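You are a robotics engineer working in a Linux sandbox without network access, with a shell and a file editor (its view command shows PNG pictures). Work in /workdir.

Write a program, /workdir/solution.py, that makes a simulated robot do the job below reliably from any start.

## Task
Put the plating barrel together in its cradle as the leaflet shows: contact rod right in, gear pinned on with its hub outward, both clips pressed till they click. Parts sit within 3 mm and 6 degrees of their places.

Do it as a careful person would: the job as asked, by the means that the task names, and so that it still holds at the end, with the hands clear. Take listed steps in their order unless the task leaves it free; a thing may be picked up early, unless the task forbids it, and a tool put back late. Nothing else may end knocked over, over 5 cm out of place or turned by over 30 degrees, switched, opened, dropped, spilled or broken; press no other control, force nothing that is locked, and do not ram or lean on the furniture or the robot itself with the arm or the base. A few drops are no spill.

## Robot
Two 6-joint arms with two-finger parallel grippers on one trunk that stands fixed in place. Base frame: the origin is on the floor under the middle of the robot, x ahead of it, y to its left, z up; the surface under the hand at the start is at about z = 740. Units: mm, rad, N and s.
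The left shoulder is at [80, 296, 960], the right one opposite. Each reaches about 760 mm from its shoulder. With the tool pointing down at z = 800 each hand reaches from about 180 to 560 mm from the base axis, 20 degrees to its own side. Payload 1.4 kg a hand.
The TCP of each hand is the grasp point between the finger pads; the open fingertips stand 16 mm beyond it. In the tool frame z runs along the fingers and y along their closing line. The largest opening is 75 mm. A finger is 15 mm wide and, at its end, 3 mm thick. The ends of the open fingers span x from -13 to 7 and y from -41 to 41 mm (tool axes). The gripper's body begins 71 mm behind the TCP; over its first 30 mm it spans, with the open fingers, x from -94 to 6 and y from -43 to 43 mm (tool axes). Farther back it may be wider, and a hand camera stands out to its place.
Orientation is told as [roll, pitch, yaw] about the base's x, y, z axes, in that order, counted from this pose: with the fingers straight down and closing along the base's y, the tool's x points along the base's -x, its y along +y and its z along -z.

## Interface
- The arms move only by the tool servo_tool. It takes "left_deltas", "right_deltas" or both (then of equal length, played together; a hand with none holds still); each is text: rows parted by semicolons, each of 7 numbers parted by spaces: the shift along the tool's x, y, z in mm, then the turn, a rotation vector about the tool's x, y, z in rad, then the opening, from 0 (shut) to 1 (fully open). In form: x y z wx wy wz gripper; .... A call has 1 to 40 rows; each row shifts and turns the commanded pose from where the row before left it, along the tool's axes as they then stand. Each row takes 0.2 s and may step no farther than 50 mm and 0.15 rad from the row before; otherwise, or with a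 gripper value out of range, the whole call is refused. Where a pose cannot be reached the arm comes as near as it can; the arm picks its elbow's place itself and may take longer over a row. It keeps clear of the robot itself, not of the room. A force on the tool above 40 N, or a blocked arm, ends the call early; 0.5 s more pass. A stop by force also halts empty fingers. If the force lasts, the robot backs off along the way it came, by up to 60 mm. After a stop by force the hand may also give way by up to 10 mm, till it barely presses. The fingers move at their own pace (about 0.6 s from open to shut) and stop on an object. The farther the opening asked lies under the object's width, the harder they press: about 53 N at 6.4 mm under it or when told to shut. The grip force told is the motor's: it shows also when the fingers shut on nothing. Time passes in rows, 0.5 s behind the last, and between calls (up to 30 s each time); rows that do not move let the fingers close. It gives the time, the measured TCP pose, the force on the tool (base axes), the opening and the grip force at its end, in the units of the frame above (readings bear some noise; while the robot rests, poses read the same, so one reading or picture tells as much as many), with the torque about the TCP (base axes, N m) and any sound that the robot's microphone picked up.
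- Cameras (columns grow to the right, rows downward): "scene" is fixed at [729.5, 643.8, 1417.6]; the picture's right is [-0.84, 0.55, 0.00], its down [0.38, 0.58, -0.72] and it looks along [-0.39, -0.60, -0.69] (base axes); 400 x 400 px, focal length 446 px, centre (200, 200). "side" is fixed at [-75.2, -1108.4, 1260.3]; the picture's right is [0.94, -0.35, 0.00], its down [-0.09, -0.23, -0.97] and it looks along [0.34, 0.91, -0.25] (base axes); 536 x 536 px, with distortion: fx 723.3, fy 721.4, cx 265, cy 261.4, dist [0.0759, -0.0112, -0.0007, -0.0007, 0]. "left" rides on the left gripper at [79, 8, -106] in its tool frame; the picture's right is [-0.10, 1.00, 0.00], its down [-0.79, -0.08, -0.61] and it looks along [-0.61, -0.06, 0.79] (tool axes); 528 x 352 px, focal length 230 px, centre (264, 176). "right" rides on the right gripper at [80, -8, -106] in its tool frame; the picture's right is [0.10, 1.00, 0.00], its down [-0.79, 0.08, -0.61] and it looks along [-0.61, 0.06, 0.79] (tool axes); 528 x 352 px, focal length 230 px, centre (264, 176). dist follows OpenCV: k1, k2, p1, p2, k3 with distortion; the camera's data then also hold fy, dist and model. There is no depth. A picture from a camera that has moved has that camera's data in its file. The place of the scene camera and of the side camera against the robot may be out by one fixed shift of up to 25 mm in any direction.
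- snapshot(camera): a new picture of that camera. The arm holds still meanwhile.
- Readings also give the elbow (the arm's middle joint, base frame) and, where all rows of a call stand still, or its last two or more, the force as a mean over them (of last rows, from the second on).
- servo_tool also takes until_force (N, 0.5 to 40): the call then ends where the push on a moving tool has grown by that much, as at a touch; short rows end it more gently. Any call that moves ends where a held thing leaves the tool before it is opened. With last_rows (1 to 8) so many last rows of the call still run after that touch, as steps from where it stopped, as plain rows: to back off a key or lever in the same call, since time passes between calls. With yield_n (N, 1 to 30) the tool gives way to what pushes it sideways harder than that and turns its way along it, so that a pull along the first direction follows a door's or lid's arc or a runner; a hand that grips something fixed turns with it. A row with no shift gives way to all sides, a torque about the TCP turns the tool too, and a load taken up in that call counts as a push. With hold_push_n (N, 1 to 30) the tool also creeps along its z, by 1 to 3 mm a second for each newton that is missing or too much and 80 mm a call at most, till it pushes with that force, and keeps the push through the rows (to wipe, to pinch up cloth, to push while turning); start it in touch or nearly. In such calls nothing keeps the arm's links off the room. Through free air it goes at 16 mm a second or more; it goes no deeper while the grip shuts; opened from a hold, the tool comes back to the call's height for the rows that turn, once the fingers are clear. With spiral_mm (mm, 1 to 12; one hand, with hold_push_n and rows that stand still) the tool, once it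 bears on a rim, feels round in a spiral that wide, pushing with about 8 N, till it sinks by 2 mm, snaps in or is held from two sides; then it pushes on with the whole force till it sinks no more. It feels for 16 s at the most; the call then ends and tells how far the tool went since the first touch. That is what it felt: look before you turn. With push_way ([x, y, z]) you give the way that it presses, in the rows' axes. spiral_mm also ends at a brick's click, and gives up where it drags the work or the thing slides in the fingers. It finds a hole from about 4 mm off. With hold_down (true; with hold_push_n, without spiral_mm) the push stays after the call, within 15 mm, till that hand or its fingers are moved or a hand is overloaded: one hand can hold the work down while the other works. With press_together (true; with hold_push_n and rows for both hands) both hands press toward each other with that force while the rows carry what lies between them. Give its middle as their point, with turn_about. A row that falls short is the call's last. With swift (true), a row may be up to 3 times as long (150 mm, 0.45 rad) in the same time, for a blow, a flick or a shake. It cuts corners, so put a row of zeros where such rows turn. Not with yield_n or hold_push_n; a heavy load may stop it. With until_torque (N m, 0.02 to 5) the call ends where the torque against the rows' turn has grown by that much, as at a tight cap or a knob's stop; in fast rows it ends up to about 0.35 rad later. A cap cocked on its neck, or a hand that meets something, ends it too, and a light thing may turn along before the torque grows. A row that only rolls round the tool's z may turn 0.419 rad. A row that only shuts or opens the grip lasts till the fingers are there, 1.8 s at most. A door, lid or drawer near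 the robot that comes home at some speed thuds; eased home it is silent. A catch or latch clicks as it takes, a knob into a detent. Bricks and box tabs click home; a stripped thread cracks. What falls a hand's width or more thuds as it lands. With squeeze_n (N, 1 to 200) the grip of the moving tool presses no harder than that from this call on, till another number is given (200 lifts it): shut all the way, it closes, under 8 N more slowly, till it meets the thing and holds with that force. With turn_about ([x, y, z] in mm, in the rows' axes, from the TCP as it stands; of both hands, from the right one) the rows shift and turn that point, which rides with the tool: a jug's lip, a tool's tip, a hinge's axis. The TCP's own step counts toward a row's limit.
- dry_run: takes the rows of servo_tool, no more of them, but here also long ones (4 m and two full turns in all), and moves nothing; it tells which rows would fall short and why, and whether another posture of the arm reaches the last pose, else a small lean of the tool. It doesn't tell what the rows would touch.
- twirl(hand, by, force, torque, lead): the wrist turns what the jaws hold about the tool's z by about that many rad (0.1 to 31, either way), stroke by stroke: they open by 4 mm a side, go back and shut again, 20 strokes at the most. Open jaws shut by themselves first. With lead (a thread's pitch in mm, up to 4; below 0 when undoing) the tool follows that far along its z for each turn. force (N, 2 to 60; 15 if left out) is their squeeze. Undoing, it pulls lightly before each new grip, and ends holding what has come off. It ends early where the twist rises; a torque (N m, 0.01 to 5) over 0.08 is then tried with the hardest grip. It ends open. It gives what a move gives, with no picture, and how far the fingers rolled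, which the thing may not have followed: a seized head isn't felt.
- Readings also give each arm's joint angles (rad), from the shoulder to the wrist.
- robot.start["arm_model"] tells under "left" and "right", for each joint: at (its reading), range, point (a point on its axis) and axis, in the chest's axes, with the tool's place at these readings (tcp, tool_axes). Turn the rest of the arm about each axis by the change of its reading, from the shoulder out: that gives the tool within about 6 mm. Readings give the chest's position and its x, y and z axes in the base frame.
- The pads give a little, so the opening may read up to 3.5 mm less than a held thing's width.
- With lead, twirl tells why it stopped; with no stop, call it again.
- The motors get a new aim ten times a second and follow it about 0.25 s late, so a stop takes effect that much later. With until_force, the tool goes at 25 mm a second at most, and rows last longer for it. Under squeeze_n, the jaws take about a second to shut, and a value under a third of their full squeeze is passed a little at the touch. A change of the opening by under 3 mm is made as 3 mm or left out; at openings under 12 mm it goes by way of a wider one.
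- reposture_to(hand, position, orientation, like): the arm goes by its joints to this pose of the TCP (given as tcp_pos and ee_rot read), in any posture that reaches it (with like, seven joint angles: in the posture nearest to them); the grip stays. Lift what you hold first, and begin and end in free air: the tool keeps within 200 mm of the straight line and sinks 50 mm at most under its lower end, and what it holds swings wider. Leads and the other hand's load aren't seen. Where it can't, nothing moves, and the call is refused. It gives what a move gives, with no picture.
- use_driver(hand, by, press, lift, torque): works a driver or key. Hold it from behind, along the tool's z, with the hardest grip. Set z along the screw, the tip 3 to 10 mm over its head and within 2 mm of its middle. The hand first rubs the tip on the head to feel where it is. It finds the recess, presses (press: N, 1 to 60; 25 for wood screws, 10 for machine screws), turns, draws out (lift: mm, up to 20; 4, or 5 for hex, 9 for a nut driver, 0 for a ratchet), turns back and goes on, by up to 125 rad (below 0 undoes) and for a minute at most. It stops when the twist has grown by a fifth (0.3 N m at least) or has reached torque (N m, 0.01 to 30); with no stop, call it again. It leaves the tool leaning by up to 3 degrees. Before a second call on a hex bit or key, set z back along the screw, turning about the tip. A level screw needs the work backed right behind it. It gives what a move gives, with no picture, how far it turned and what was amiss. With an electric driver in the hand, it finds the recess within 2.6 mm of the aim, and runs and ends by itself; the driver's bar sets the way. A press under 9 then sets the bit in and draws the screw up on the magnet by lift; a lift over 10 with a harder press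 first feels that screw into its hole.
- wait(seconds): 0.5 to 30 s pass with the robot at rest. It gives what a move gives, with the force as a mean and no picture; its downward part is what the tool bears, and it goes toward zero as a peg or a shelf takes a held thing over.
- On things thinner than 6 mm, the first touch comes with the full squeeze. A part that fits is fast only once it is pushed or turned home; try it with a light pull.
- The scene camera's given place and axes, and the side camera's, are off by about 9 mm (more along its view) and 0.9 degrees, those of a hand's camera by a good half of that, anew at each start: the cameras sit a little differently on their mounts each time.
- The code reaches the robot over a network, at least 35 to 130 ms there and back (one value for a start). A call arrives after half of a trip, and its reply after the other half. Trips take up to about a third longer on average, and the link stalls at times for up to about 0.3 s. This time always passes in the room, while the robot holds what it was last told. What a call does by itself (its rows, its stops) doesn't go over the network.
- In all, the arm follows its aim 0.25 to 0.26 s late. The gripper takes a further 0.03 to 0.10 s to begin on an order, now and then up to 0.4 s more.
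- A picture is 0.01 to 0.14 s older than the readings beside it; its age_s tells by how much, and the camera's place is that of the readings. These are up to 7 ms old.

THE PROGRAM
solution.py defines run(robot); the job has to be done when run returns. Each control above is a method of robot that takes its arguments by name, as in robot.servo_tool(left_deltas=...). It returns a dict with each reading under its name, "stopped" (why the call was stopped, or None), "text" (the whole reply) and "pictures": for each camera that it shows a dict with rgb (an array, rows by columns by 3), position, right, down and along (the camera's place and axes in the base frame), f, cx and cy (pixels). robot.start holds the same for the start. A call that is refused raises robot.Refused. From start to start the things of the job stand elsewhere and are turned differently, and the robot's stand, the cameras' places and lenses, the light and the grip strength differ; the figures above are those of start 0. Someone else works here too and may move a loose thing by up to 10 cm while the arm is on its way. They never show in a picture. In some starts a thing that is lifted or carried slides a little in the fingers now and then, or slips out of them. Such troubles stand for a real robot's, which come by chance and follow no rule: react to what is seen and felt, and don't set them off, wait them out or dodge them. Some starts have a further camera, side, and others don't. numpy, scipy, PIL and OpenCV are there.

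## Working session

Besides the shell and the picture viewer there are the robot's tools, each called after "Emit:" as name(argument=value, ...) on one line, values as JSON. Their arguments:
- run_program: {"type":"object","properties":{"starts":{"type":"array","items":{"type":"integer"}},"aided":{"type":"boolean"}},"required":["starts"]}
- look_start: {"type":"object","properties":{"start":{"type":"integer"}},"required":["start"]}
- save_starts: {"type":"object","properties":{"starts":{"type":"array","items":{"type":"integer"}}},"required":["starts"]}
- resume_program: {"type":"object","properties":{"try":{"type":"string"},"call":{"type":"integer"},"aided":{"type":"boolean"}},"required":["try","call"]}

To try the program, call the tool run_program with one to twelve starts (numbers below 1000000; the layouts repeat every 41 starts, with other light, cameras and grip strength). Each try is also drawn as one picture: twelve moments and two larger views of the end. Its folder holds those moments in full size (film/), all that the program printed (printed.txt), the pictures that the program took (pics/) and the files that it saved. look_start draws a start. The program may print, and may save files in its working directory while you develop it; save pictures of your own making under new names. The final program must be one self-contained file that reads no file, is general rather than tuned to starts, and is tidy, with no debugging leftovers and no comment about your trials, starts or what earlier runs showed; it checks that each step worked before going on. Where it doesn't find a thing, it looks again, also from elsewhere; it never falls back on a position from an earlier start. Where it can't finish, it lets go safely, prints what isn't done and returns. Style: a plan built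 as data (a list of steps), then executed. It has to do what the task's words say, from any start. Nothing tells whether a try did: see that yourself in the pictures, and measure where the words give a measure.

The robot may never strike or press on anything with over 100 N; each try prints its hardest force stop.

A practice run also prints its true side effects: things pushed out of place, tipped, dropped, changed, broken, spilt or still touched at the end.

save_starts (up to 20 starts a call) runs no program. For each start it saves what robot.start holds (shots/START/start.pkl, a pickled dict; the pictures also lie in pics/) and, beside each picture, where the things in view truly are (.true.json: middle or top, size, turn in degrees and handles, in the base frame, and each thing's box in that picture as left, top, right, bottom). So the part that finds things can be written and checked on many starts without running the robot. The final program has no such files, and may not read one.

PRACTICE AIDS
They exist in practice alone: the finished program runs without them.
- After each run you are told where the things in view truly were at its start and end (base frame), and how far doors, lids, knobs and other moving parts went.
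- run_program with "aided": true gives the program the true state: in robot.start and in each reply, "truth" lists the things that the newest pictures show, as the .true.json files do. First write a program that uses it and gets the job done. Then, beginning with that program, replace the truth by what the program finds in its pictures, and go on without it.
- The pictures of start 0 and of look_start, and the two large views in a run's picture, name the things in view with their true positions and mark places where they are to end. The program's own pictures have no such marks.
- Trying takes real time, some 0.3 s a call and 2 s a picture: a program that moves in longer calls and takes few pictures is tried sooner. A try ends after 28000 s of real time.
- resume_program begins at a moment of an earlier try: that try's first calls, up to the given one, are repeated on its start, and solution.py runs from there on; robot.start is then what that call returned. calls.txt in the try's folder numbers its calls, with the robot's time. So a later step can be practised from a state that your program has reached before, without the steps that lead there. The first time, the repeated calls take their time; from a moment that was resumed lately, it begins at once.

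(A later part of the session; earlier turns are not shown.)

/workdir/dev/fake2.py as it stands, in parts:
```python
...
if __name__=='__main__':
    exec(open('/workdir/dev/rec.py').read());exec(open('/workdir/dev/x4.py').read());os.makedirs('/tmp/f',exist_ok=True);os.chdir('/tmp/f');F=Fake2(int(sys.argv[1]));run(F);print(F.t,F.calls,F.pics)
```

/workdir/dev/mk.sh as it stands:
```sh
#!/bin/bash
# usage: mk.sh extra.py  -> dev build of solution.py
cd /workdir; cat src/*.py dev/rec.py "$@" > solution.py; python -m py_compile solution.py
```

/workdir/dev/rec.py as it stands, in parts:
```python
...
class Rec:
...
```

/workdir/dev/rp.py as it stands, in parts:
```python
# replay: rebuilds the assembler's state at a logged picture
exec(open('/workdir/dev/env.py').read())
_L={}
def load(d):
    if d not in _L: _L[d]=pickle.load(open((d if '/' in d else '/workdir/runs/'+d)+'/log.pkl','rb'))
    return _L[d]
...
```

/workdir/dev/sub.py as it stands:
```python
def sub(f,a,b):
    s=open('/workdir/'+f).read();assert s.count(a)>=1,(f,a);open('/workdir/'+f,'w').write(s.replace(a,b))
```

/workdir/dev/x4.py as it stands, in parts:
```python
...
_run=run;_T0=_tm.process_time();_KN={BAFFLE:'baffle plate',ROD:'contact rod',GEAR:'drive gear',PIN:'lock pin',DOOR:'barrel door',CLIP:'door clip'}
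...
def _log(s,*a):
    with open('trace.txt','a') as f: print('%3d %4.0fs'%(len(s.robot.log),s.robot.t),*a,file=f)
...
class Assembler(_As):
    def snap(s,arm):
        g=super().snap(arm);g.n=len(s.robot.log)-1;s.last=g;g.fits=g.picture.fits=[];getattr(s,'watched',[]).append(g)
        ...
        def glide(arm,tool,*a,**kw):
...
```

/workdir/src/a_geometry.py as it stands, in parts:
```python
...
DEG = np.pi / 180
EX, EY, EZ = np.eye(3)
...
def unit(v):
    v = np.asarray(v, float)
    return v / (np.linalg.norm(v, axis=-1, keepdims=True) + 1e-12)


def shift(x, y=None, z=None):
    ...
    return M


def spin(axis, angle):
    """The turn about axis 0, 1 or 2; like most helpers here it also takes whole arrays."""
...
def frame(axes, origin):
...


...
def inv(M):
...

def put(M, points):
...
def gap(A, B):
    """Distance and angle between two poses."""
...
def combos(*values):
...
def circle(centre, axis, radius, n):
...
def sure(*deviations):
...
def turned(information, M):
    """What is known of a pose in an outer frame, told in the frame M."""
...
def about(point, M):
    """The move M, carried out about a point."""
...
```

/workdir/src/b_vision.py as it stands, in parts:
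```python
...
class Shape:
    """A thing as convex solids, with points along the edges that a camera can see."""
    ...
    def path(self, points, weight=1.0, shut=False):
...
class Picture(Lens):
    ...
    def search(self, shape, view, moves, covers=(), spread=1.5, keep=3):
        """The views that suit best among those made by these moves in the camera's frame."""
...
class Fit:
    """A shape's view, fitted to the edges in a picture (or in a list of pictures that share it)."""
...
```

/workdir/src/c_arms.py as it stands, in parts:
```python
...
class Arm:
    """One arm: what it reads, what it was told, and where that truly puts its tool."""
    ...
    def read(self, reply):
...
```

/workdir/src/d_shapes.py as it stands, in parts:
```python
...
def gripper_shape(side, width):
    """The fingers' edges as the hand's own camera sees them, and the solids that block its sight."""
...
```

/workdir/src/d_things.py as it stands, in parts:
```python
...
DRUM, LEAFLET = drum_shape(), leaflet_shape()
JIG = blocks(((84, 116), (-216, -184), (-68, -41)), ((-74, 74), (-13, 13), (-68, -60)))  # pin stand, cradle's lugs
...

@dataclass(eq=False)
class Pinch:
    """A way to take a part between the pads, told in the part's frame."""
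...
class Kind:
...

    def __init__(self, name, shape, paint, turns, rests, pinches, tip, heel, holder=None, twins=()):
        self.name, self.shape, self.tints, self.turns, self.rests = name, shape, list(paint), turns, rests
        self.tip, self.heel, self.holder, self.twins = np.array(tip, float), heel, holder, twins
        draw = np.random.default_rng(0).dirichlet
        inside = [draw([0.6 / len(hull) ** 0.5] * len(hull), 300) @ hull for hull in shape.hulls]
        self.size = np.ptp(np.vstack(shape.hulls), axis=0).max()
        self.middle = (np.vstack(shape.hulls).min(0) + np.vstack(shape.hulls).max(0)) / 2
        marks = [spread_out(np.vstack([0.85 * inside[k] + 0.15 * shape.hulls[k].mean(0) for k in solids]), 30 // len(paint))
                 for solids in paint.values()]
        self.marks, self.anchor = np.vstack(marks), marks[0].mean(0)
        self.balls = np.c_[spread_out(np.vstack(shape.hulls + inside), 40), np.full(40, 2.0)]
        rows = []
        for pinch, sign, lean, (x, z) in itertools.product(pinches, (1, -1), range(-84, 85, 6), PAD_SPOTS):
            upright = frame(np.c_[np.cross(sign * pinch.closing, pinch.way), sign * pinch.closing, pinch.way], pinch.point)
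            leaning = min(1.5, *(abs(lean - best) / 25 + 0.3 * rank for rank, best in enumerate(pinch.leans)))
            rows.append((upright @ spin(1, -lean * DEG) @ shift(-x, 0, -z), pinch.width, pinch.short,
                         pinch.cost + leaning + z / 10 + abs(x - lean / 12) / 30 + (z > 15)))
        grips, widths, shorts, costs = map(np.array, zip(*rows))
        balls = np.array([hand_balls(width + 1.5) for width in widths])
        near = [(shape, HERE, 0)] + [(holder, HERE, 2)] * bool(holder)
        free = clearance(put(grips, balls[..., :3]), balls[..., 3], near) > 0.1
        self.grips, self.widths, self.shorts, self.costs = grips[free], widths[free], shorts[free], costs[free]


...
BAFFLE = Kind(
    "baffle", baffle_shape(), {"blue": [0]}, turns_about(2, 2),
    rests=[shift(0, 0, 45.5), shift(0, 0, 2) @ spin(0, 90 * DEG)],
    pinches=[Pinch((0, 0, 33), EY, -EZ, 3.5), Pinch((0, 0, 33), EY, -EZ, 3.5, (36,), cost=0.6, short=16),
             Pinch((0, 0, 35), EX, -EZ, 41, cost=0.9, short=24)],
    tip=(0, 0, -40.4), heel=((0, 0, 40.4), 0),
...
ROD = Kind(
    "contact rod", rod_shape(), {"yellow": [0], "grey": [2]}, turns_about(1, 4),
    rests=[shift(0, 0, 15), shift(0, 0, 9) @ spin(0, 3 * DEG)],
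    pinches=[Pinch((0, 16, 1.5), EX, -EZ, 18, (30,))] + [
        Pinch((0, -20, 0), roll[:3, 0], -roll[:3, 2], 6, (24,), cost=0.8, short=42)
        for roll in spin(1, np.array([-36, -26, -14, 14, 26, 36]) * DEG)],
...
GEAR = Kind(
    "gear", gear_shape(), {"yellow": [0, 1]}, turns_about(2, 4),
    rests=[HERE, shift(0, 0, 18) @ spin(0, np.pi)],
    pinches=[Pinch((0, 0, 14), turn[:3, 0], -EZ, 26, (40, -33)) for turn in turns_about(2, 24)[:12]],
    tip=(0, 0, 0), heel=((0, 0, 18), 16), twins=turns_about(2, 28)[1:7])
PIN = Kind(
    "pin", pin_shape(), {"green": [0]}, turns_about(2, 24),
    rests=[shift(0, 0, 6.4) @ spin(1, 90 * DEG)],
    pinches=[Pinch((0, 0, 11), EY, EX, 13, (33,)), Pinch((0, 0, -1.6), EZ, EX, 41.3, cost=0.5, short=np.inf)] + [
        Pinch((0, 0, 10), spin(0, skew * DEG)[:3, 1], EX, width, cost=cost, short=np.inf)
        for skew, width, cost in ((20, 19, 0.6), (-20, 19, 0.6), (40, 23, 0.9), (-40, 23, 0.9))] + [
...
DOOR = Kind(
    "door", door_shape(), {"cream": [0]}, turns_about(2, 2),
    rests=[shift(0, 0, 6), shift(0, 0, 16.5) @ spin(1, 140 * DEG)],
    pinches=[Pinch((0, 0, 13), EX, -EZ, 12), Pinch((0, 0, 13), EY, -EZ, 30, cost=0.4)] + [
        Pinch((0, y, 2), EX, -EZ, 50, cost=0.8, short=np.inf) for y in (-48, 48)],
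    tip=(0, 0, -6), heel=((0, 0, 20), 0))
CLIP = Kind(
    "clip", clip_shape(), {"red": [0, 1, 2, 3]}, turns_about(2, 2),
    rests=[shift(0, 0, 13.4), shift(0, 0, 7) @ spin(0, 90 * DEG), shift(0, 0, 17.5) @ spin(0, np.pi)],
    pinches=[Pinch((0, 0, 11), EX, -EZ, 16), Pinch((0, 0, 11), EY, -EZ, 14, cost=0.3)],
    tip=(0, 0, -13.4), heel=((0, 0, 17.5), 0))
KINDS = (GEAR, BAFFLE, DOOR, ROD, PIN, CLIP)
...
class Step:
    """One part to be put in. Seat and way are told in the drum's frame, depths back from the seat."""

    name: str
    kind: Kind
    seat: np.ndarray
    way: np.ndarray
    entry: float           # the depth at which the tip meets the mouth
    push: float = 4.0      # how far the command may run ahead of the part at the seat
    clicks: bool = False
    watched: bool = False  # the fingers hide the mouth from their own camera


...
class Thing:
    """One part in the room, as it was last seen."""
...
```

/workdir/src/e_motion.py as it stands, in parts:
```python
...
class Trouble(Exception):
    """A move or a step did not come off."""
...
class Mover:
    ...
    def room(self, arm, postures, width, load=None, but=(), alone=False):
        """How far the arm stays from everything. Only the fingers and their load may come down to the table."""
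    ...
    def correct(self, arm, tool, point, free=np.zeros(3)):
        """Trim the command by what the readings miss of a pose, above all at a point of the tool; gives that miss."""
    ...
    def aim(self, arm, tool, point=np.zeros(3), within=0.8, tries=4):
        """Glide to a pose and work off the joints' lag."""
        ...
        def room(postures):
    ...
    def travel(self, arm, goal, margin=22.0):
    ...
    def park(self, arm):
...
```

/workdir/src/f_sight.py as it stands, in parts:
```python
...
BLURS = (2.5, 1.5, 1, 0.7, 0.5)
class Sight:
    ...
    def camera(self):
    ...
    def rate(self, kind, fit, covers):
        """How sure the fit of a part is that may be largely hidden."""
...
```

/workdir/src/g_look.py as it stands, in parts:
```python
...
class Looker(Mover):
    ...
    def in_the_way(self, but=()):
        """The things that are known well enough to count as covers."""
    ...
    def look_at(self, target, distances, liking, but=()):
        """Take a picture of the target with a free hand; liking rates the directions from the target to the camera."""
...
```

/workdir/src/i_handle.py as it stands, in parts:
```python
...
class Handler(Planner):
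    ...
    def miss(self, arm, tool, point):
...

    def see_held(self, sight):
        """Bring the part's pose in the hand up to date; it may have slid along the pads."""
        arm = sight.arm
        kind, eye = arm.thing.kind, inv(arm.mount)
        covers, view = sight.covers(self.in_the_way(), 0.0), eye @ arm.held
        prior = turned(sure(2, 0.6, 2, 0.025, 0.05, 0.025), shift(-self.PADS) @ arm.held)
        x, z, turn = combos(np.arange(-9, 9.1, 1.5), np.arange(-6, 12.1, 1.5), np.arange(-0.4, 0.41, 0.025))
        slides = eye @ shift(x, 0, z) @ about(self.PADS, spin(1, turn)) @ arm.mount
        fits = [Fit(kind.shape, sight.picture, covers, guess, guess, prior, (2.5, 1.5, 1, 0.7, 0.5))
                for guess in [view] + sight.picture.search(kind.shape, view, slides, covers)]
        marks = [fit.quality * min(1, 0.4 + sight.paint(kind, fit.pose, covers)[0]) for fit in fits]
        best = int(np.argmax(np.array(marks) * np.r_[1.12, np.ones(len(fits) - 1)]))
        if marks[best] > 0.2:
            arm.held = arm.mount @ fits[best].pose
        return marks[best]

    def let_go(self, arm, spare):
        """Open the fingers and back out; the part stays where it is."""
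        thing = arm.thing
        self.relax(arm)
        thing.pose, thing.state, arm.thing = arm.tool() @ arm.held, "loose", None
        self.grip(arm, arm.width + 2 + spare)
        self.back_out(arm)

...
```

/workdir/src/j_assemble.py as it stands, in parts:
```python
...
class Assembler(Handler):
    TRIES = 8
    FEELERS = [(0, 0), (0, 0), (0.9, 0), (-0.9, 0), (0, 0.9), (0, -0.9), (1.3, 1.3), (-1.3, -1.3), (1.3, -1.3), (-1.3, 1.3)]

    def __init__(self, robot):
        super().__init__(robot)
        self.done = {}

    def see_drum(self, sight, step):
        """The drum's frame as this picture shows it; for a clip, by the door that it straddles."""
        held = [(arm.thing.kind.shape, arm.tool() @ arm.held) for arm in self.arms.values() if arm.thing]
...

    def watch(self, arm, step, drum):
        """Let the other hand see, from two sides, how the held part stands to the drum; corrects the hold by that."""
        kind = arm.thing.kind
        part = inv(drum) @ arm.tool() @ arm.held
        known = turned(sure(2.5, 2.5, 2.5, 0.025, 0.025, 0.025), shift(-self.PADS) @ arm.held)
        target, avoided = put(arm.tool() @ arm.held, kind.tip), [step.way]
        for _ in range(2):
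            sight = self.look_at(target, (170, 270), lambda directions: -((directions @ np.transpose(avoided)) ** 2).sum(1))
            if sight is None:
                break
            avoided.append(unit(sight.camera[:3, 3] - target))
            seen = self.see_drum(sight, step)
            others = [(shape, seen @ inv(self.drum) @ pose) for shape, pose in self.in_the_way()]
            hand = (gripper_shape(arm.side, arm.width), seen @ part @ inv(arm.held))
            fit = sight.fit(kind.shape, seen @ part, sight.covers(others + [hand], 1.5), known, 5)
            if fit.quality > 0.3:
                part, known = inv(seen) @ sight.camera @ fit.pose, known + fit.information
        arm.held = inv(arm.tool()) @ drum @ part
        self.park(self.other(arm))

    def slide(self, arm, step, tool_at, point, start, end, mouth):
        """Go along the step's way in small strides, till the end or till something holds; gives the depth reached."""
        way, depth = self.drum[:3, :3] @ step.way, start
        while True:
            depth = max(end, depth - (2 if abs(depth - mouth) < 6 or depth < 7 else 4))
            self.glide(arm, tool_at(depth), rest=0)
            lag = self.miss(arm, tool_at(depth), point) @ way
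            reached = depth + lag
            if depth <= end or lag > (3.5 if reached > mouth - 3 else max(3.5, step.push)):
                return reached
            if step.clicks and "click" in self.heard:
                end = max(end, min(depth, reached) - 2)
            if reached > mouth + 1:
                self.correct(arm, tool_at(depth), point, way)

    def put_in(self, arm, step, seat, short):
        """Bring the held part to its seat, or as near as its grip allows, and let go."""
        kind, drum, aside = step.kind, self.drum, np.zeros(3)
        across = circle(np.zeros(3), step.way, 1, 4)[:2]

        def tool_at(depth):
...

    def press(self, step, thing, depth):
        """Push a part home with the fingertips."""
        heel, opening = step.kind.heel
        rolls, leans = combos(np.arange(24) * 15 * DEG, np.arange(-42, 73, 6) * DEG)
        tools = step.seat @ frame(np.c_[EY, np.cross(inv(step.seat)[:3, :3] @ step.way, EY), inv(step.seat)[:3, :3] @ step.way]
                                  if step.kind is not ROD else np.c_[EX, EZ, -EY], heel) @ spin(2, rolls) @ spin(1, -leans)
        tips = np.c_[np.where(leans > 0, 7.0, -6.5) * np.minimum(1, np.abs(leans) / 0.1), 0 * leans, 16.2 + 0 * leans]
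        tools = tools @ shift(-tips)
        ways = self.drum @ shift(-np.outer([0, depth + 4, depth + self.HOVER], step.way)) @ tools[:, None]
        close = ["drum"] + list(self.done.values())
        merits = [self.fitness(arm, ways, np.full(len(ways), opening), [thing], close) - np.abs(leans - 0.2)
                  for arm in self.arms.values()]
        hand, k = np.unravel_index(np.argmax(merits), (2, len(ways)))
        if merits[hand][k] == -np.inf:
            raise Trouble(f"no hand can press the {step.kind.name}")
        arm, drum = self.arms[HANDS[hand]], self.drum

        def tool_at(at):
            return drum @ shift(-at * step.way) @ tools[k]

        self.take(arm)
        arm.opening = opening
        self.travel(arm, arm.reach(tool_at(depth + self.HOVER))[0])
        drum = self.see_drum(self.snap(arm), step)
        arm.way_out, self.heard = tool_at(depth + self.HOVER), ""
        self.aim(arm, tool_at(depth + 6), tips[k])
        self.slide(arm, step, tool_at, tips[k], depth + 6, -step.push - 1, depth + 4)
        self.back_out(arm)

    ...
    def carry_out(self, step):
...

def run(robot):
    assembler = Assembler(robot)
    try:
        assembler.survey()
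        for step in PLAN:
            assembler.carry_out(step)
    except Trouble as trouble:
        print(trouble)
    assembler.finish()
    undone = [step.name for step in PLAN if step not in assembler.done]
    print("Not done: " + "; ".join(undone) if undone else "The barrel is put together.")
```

```bash
cd /workdir; cat > /tmp/e.py <<'E'
import sys,re;sys.path.insert(0,'/workdir/dev')
from sub import sub
def cut(f,a,b,new):
    s=open('/workdir/'+f).read();i=s.index(a);j=s.index(b,i);open('/workdir/'+f,'w').write(s[:i]+new+s[j:])
cut('src/d_things.py','    push: float = 4.0','@dataclass(eq=False)\nclass Thing','''    view: tuple            # from where its depth is seen best, to either side
    push: float = 4.0      # how far the command may run ahead of the part at the seat
    askew: float = 0.0     # the turn with which it passes the mouth more easily
    clicks: bool = False
    watched: bool = False  # its own hand's camera does not see well how it is held


PLAN = [
    Step("baffle into its slot", BAFFLE, shift(0, 0, 3.5), -EZ, 88.9, (0, 0.6, 0.8), askew=28 * DEG, watched=True),
    Step("contact rod right in", ROD, shift(0, 95, 0), -EY, 137, (0.6, 0.1, 0.8), push=7, watched=True),
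    Step("gear onto the shaft, hub outward", GEAR, shift(0, -85, 0) @ spin(0, 90 * DEG), EY, 34, (0.5, 0.35, 0.8), push=6),
    Step("pin through the shaft", PIN, shift(0, -111.5, 6), -EZ, 22.3, (0.65, 0.45, 0.6), push=3),
    Step("door onto the collar", DOOR, shift(0, 0, 52), -EZ, 6, (0.75, 0.2, 0.6), push=3),
    Step("clip at the gear's end", CLIP, shift(0, -46.6, 56), -EZ, 13.4, (0.6, 0.55, 0.6), push=12, clicks=True),
    Step("clip at the rod's end", CLIP, shift(0, 46.6, 56), -EZ, 13.4, (0.6, 0.55, 0.6), push=12, clicks=True),
]


''')
cut('src/i_handle.py','    def see_held(self','    def let_go','''    def fit_held(self, sight, arm, tool, covers, prior, sideways=(0,)):
        """Fit a part that may have slid along the pads; tool is the hand's frame as this camera sees it."""
        kind, view = arm.thing.kind, tool @ arm.held
        x, y, z, turn = combos(np.arange(-9, 9.1, 1.5), sideways, np.arange(-6, 12.1, 1.5), np.arange(-0.4, 0.41, 0.025))
        slides = tool @ shift(x, y, z) @ about(self.PADS, spin(1, turn)) @ inv(tool)
        fits = [Fit(kind.shape, sight.picture, covers, guess, guess, prior, BLURS)
                for guess in [view] + sight.picture.search(kind.shape, view, slides, covers)]
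        slid = [np.linalg.norm(put(fit.pose, kind.marks) - put(view, kind.marks), axis=1).mean() for fit in fits]
        marks = [sight.rate(kind, fit, covers) for fit in fits]
        best = np.argmax(marks * (1 - 0.2 * np.tanh(np.array(slid) / 6)))
        return marks[best], fits[best]

    def see_held(self, sight):
        """Bring the part's pose in the hand up to date."""
        arm = sight.arm
        prior = turned(sure(2, 0.6, 2, 0.025, 0.05, 0.025), shift(-self.PADS) @ arm.held)
        mark, fit = self.fit_held(sight, arm, inv(arm.mount), sight.covers(self.in_the_way(), 0.0), prior)
        if mark > 0.2 and not (arm.thing.kind is BAFFLE and arm.gripped < 10):  # then it is seen edge on
            arm.held = arm.mount @ fit.pose
        return mark

''')
cut('src/j_assemble.py','    def watch(self','    def press(self','''    def watch(self, arm, step, drum):
        """Let the other hand see, from two sides, how the held part stands to the drum; corrects the hold by that."""
        kind = arm.thing.kind
        part, known = inv(drum) @ arm.tool() @ arm.held, None
        doubt = turned(sure(2.5, 2.5, 2.5, 0.025, 0.04, 0.025), shift(-self.PADS) @ arm.held)
        target, closing = put(arm.tool() @ arm.held, kind.tip), arm.tool()[:3, 1]
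        liking = lambda directions: np.abs(directions @ closing) + 0.4 * np.minimum(directions[:, 2], 0.5)
        for _ in range(2):
            sight = self.look_at(target, (170, 270), liking)
            if sight is None:
                break
            seen = self.see_drum(sight, step)
            tool = seen @ part @ inv(arm.held)
            others = [(shape, seen @ inv(self.drum) @ pose) for shape, pose in self.in_the_way()]
            covers = sight.covers(others + [(gripper_shape(arm.side, arm.width), tool)], 1.5)
            if known is None:
                mark, fit = self.fit_held(sight, arm, inv(sight.camera) @ tool, covers, doubt, (-2.5, 0, 2.5))
            else:
                fit = sight.fit(kind.shape, seen @ part, covers, known, 4, rate=lambda each: sight.rate(kind, each, covers))
                mark = sight.rate(kind, fit, covers)
            if mark > 0.25:
                part = inv(seen) @ sight.camera @ fit.pose
                known = np.linalg.inv(np.linalg.inv(doubt + fit.information) + np.diag(np.square([0.4] * 3 + [0.003] * 3)))
                avoided = np.c_[step.way, unit(sight.camera[:3, 3] - target)]
                liking = lambda directions: -((directions @ avoided) ** 2).sum(1)
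        arm.held = inv(arm.tool()) @ drum @ part
        self.park(self.other(arm))

    def slide(self, arm, step, tool_at, point, start, end, mouth):
        """Go along the step's way in small strides, till the end or till something holds; gives the depth reached."""
        way, depth = self.drum[:3, :3] @ step.way, start
        while True:
            depth = max(end, depth - (2 if abs(depth - mouth) < 9 or depth < 7 else 4))
            self.glide(arm, tool_at(depth), rest=0)
            lag = self.miss(arm, tool_at(depth), point) @ way
            reached = depth + lag
            if depth <= end or lag > (3.5 if reached > mouth - 3 else max(4.5, step.push)):
                return reached
            if step.clicks and "click" in self.heard:
                end = max(end, min(depth, reached) - 2)
            if reached > mouth + 1:
                self.correct(arm, tool_at(depth), point, way)

    def put_in(self, arm, step, seat, short):
        """Bring the held part to its seat, or as near as its grip allows, and let go."""
        kind, drum, aside = step.kind, self.drum, np.zeros(3)
        across = circle(np.zeros(3), step.way, 1, 4)[:2]
        hover = step.entry + self.HOVER
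        askew = step.askew * np.array([1, -1, 0.6, -0.6, 0])
        postures, reach = arm.reach(drum @ shift(-hover * step.way) @ spin(2, askew) @ seat @ inv(arm.held))
        askew = askew[np.argmax(np.minimum(reach, 0.3) * (self.room(arm, postures, arm.width, alone=True) > 5) + np.abs(askew))]

        def tool_at(depth):
            return drum @ shift(aside - depth * step.way) @ spin(2, askew * (depth > step.entry - 7)) @ seat @ inv(arm.held)

        def measure():
            sight = self.snap(arm)
            self.see_held(sight)
            return self.see_drum(sight, step)

        def go_in(start):
            self.heard = ""
            return self.slide(arm, step, tool_at, put(arm.held, kind.tip), start, short or -step.push, step.entry)

        self.travel(arm, arm.reach(tool_at(hover))[0])
        for attempt in range(3):
            aside = np.zeros(3)
            drum = measure()
            if attempt or step.watched:
                self.watch(arm, step, drum)
            arm.way_out = tool_at(hover)
            self.aim(arm, tool_at(step.entry + 6), put(arm.held, kind.tip))
            drum = self.see_drum(self.snap(arm), step)
            self.aim(arm, tool_at(step.entry + 5), put(arm.held, kind.tip), 0.6)
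            reached = go_in(step.entry + 5)
            for feeler in self.FEELERS[:6 + 6 * attempt]:
                if reached < short + 3:
                    break
                aside = feeler @ across
                self.glide(arm, tool_at(reached + 4), rest=0)
                self.correct(arm, tool_at(reached + 4), put(arm.held, kind.tip), self.drum[:3, :3] @ step.way)
                self.glide(arm, tool_at(reached + 3), rest=0)
                reached = go_in(reached)
            if reached < short + 3:
                thing = arm.thing
                arm.way_out = tool_at(max(reached + 32, min(step.entry, 45)))
                self.let_go(arm, 5)
                thing.state, thing.trust = "placed", 1.0
                return
            self.glide(arm, tool_at(step.entry + 12))
        raise Trouble(f"the {kind.name} would not go in")

    def inspect(self, step, thing):
        """Look at a part in its seat; gives its depth, or None where it is not seen on its way in."""
        kind = step.kind
        highest = put(self.drum @ step.seat, np.vstack(kind.shape.hulls))[:, 2].max()
        top = np.r_[put(self.drum @ step.seat, kind.heel[0])[:2], highest + 2]
        sight = self.look_at(top, (150, 200), lambda directions: np.abs(directions) @ step.view, [thing])
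        if sight is None:
            return None
        drum = self.see_drum(sight, step)
        others = [(DRUM, drum)] + [(other.kind.shape, drum @ inv(self.drum) @ other.pose)
                                   for other in self.done.values() if other is not thing]
        covers, back = sight.covers(others, -0.3), inv(sight.camera) @ drum
        prior = turned(sure(*(0.7 + 3 * np.abs(step.way)), 0.03, 0.03, 0.03), frame(step.seat[:3, :3], np.zeros(3)))
        found = []
        for depth in np.arange(0, min(step.entry + 5, 64), 3.0):
            view = back @ shift(-depth * step.way) @ step.seat
            fit = Fit(kind.shape, sight.picture, covers, view, view, prior, (2, 1.2, 0.7, 0.5))
            found.append((sight.rate(kind, fit, covers), inv(back) @ fit.pose))
        mark, pose = max(found, key=lambda each: each[0])
        off = pose[:3, 3] - step.seat[:3, 3]
        depth = -off @ step.way
        if mark < 0.2 or np.linalg.norm(off + depth * step.way) > 3.5 or gap(pose, step.seat)[1] > 0.15:
            return None
        thing.pose = self.drum @ pose
        return depth

''')
cut('src/j_assemble.py','    FEELERS =','\n\n    def __init__','''    FEELERS = [0.62 * k ** 0.5 * np.array([np.cos(2.4 * k), np.sin(2.4 * k)]) for k in range(1, 19)]''')
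sub('dev/x4.py',"def run(robot):\n    R=Rec(robot)\n    try: _run(R)",'''    def carry_out(s,step):
        k=PLAN.index(step)
        if k>=STOP: raise Trouble('stop')
        if step in s.done: return
        _log(s,'STEP',k,step.name)
        with open('state%d.pkl'%k,'wb') as f: _P(f).dump(({a:b for a,b in s.__dict__.items() if a not in('robot','last','watched')},s.robot.truth))
        super().carry_out(step)
_ID=[*KINDS,*PLAN,DRUM,JIG,LEAFLET,BAFFLE.holder,ROD.holder]
class _P(_pk.Pickler):
    def persistent_id(s,o):
        if isinstance(o,Sight): return 'none'
        if type(o) is Arm: return ('arm',o.hand,{k:v for k,v in o.__dict__.items()})
        if type(o) is Thing: return ('thing',id(o),dict(o.__dict__))
        for i,x in enumerate(_ID):
            if o is x: return i
        if type(o) is Shape: return ('shape',dict(o.__dict__))
class _U(_pk.Unpickler):
    seen={}
    def persistent_load(s,p):
        if p=='none': return None
        if isinstance(p,int): return _ID[p]
        if p[0]=='shape': o=Shape(1);o.__dict__.update(p[1]);return o
        if p[:2] not in s.seen:
            o=s.seen[p[:2]]=Arm(p[1],s.start) if p[0]=='arm' else Thing(None);o.__dict__.update(p[2])
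        return s.seen[p[:2]]
def _resume(s):
    u=_U(open(RESUME,'rb'));u.start=s.robot._first;d,s.robot.truth=u.load();s.__dict__.update(d);s.sights=[]
    for a in s.arms.values(): a.read(s.robot.start)
STOP=99;RESUME=None
def run(robot):
    R=Rec(robot)
    if RESUME:
        R._first=_pk.load(open(RESUME.rsplit('/',1)[0]+'/log.pkl','rb'))['start'];R.start={**R._first,**{k:v for k,v in robot.start.items() if k!='pictures'}};Assembler.survey=_resume
    try: _run(R)''')
E
python /tmp/e.py; dev/mk.sh dev/x4.py; grep -n "def slide" -A3 dev/x4.py | head
```

```text
47:    def slide(s,arm,step,tool_at,point,start,end,mouth,**k):
48-        g=s.glide;rows=[];way=s.drum[:3,:3]@step.way
49-        def glide(arm,tool,*a,**kw):
50-            g(arm,tool,*a,**kw);m=s.miss(arm,tool,point);d=(put(tool_at(0),point)-put(tool,point))@way;r=s.robot.log[-1][2]
```

Emit:
run_program(starts=[8,35,2], aided=true)

```text
start 8: the program ran to its end; ended at 1302 s after 764 calls; force stops 0; side effects: none; picture: runs/013_start8/film.png
truly, at the start (base frame, mm): baffle plate middle [325.0, 180.0, 785.0], turned -90.0 degrees; contact rod middle [545.0, 223.0, 755.0], turned 90.0 degrees; drive gear middle [333.0, -32.0, 749.0], turned -11.0 degrees; lock pin middle [520.0, -61.0, 746.0], turned -168.0 degrees; barrel door middle [441.0, 247.0, 753.0], turned -52.0 degrees; door clip middle [291.0, -123.0, 755.0], turned 12.0 degrees; door clip middle [426.0, -236.0, 755.0], turned -84.0 degrees; barrel drum middle [445.0, 37.0, 814.0], turned -90.0 degrees
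truly, at the end (base frame, mm): baffle plate middle [445.0, 56.0, 812.0], turned -111.0 degrees; contact rod middle [446.0, 95.0, 808.0], turned -6.0 degrees; drive gear middle [445.0, -43.0, 808.0], turned 179.0 degrees; lock pin middle [446.0, -61.0, 813.0], turned 110.0 degrees; barrel door middle [446.0, 50.0, 867.0], turned -90.0 degrees; door clip middle [445.0, 96.0, 867.0], turned 90.0 degrees; door clip middle [445.0, 0.0, 868.0], turned 90.0 degrees
baffle into its slot: the baffle would not go home
The barrel is put together.
t 1302 cpu 99

start 35: the program ran to its end; ended at 906 s after 573 calls; force stops 0; side effects: none; picture: runs/013_start35/film.png
truly, at the start (base frame, mm): baffle plate middle [325.0, 130.0, 785.0], turned -90.0 degrees; contact rod middle [545.0, 174.0, 755.0], turned 90.0 degrees; drive gear middle [307.0, -205.0, 749.0], turned 152.0 degrees; lock pin middle [543.0, -46.0, 746.0], turned 122.0 degrees; barrel door middle [293.0, 27.0, 753.0], turned -85.0 degrees; door clip middle [405.0, -195.0, 755.0], turned -139.0 degrees; door clip middle [486.0, -255.0, 755.0], turned -94.0 degrees; barrel drum middle [445.0, -13.0, 814.0], turned -90.0 degrees
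truly, at the end (base frame, mm): baffle plate middle [446.0, 1.0, 812.0], turned -91.0 degrees; contact rod middle [445.0, 45.0, 808.0], turned -7.0 degrees; drive gear middle [446.0, -94.0, 808.0], turned 0.0 degrees; lock pin middle [447.0, -110.0, 813.0], turned -167.0 degrees; barrel door middle [446.0, 2.0, 867.0], turned -90.0 degrees; door clip middle [446.0, -44.0, 867.0], turned -90.0 degrees; door clip middle [446.0, 54.0, 869.0], turned -90.0 degrees
The barrel is put together.
t 906 cpu 78

start 2: the program ran to its end; ended at 1901 s after 1163 calls; force stops 0; side effects: none; picture: runs/013_start2/film.png
truly, at the start (base frame, mm): baffle plate middle [325.0, 130.0, 785.0], turned -90.0 degrees; contact rod middle [545.0, 174.0, 755.0], turned 90.0 degrees; drive gear middle [295.0, -168.0, 749.0], turned 33.0 degrees; lock pin middle [381.0, -192.0, 746.0], turned 85.0 degrees; barrel door middle [294.0, -33.0, 753.0], turned 99.0 degrees; door clip middle [447.0, -178.0, 755.0], turned -149.0 degrees; door clip middle [450.0, -304.0, 755.0], turned -67.0 degrees; barrel drum middle [445.0, -13.0, 814.0], turned -90.0 degrees
truly, at the end (base frame, mm): baffle plate middle [445.0, 1.0, 812.0], turned -92.0 degrees; contact rod middle [446.0, 45.0, 808.0], turned -7.0 degrees; drive gear middle [444.0, -94.0, 808.0], turned 179.0 degrees; lock pin middle [444.0, -111.0, 813.0], turned 175.0 degrees; barrel door middle [446.0, 2.0, 867.0], turned 89.0 degrees; door clip middle [445.0, -44.0, 867.0], turned -91.0 degrees; door clip middle [446.0, 52.0, 868.0], turned 88.0 degrees
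clip at the rod's end: the right arm cannot reach there
clip at the rod's end: the right arm cannot reach there
clip at the rod's end: the right arm cannot reach there
clip at the rod's end: the right arm cannot reach there
The barrel is put together.
t 1901 cpu 160
```

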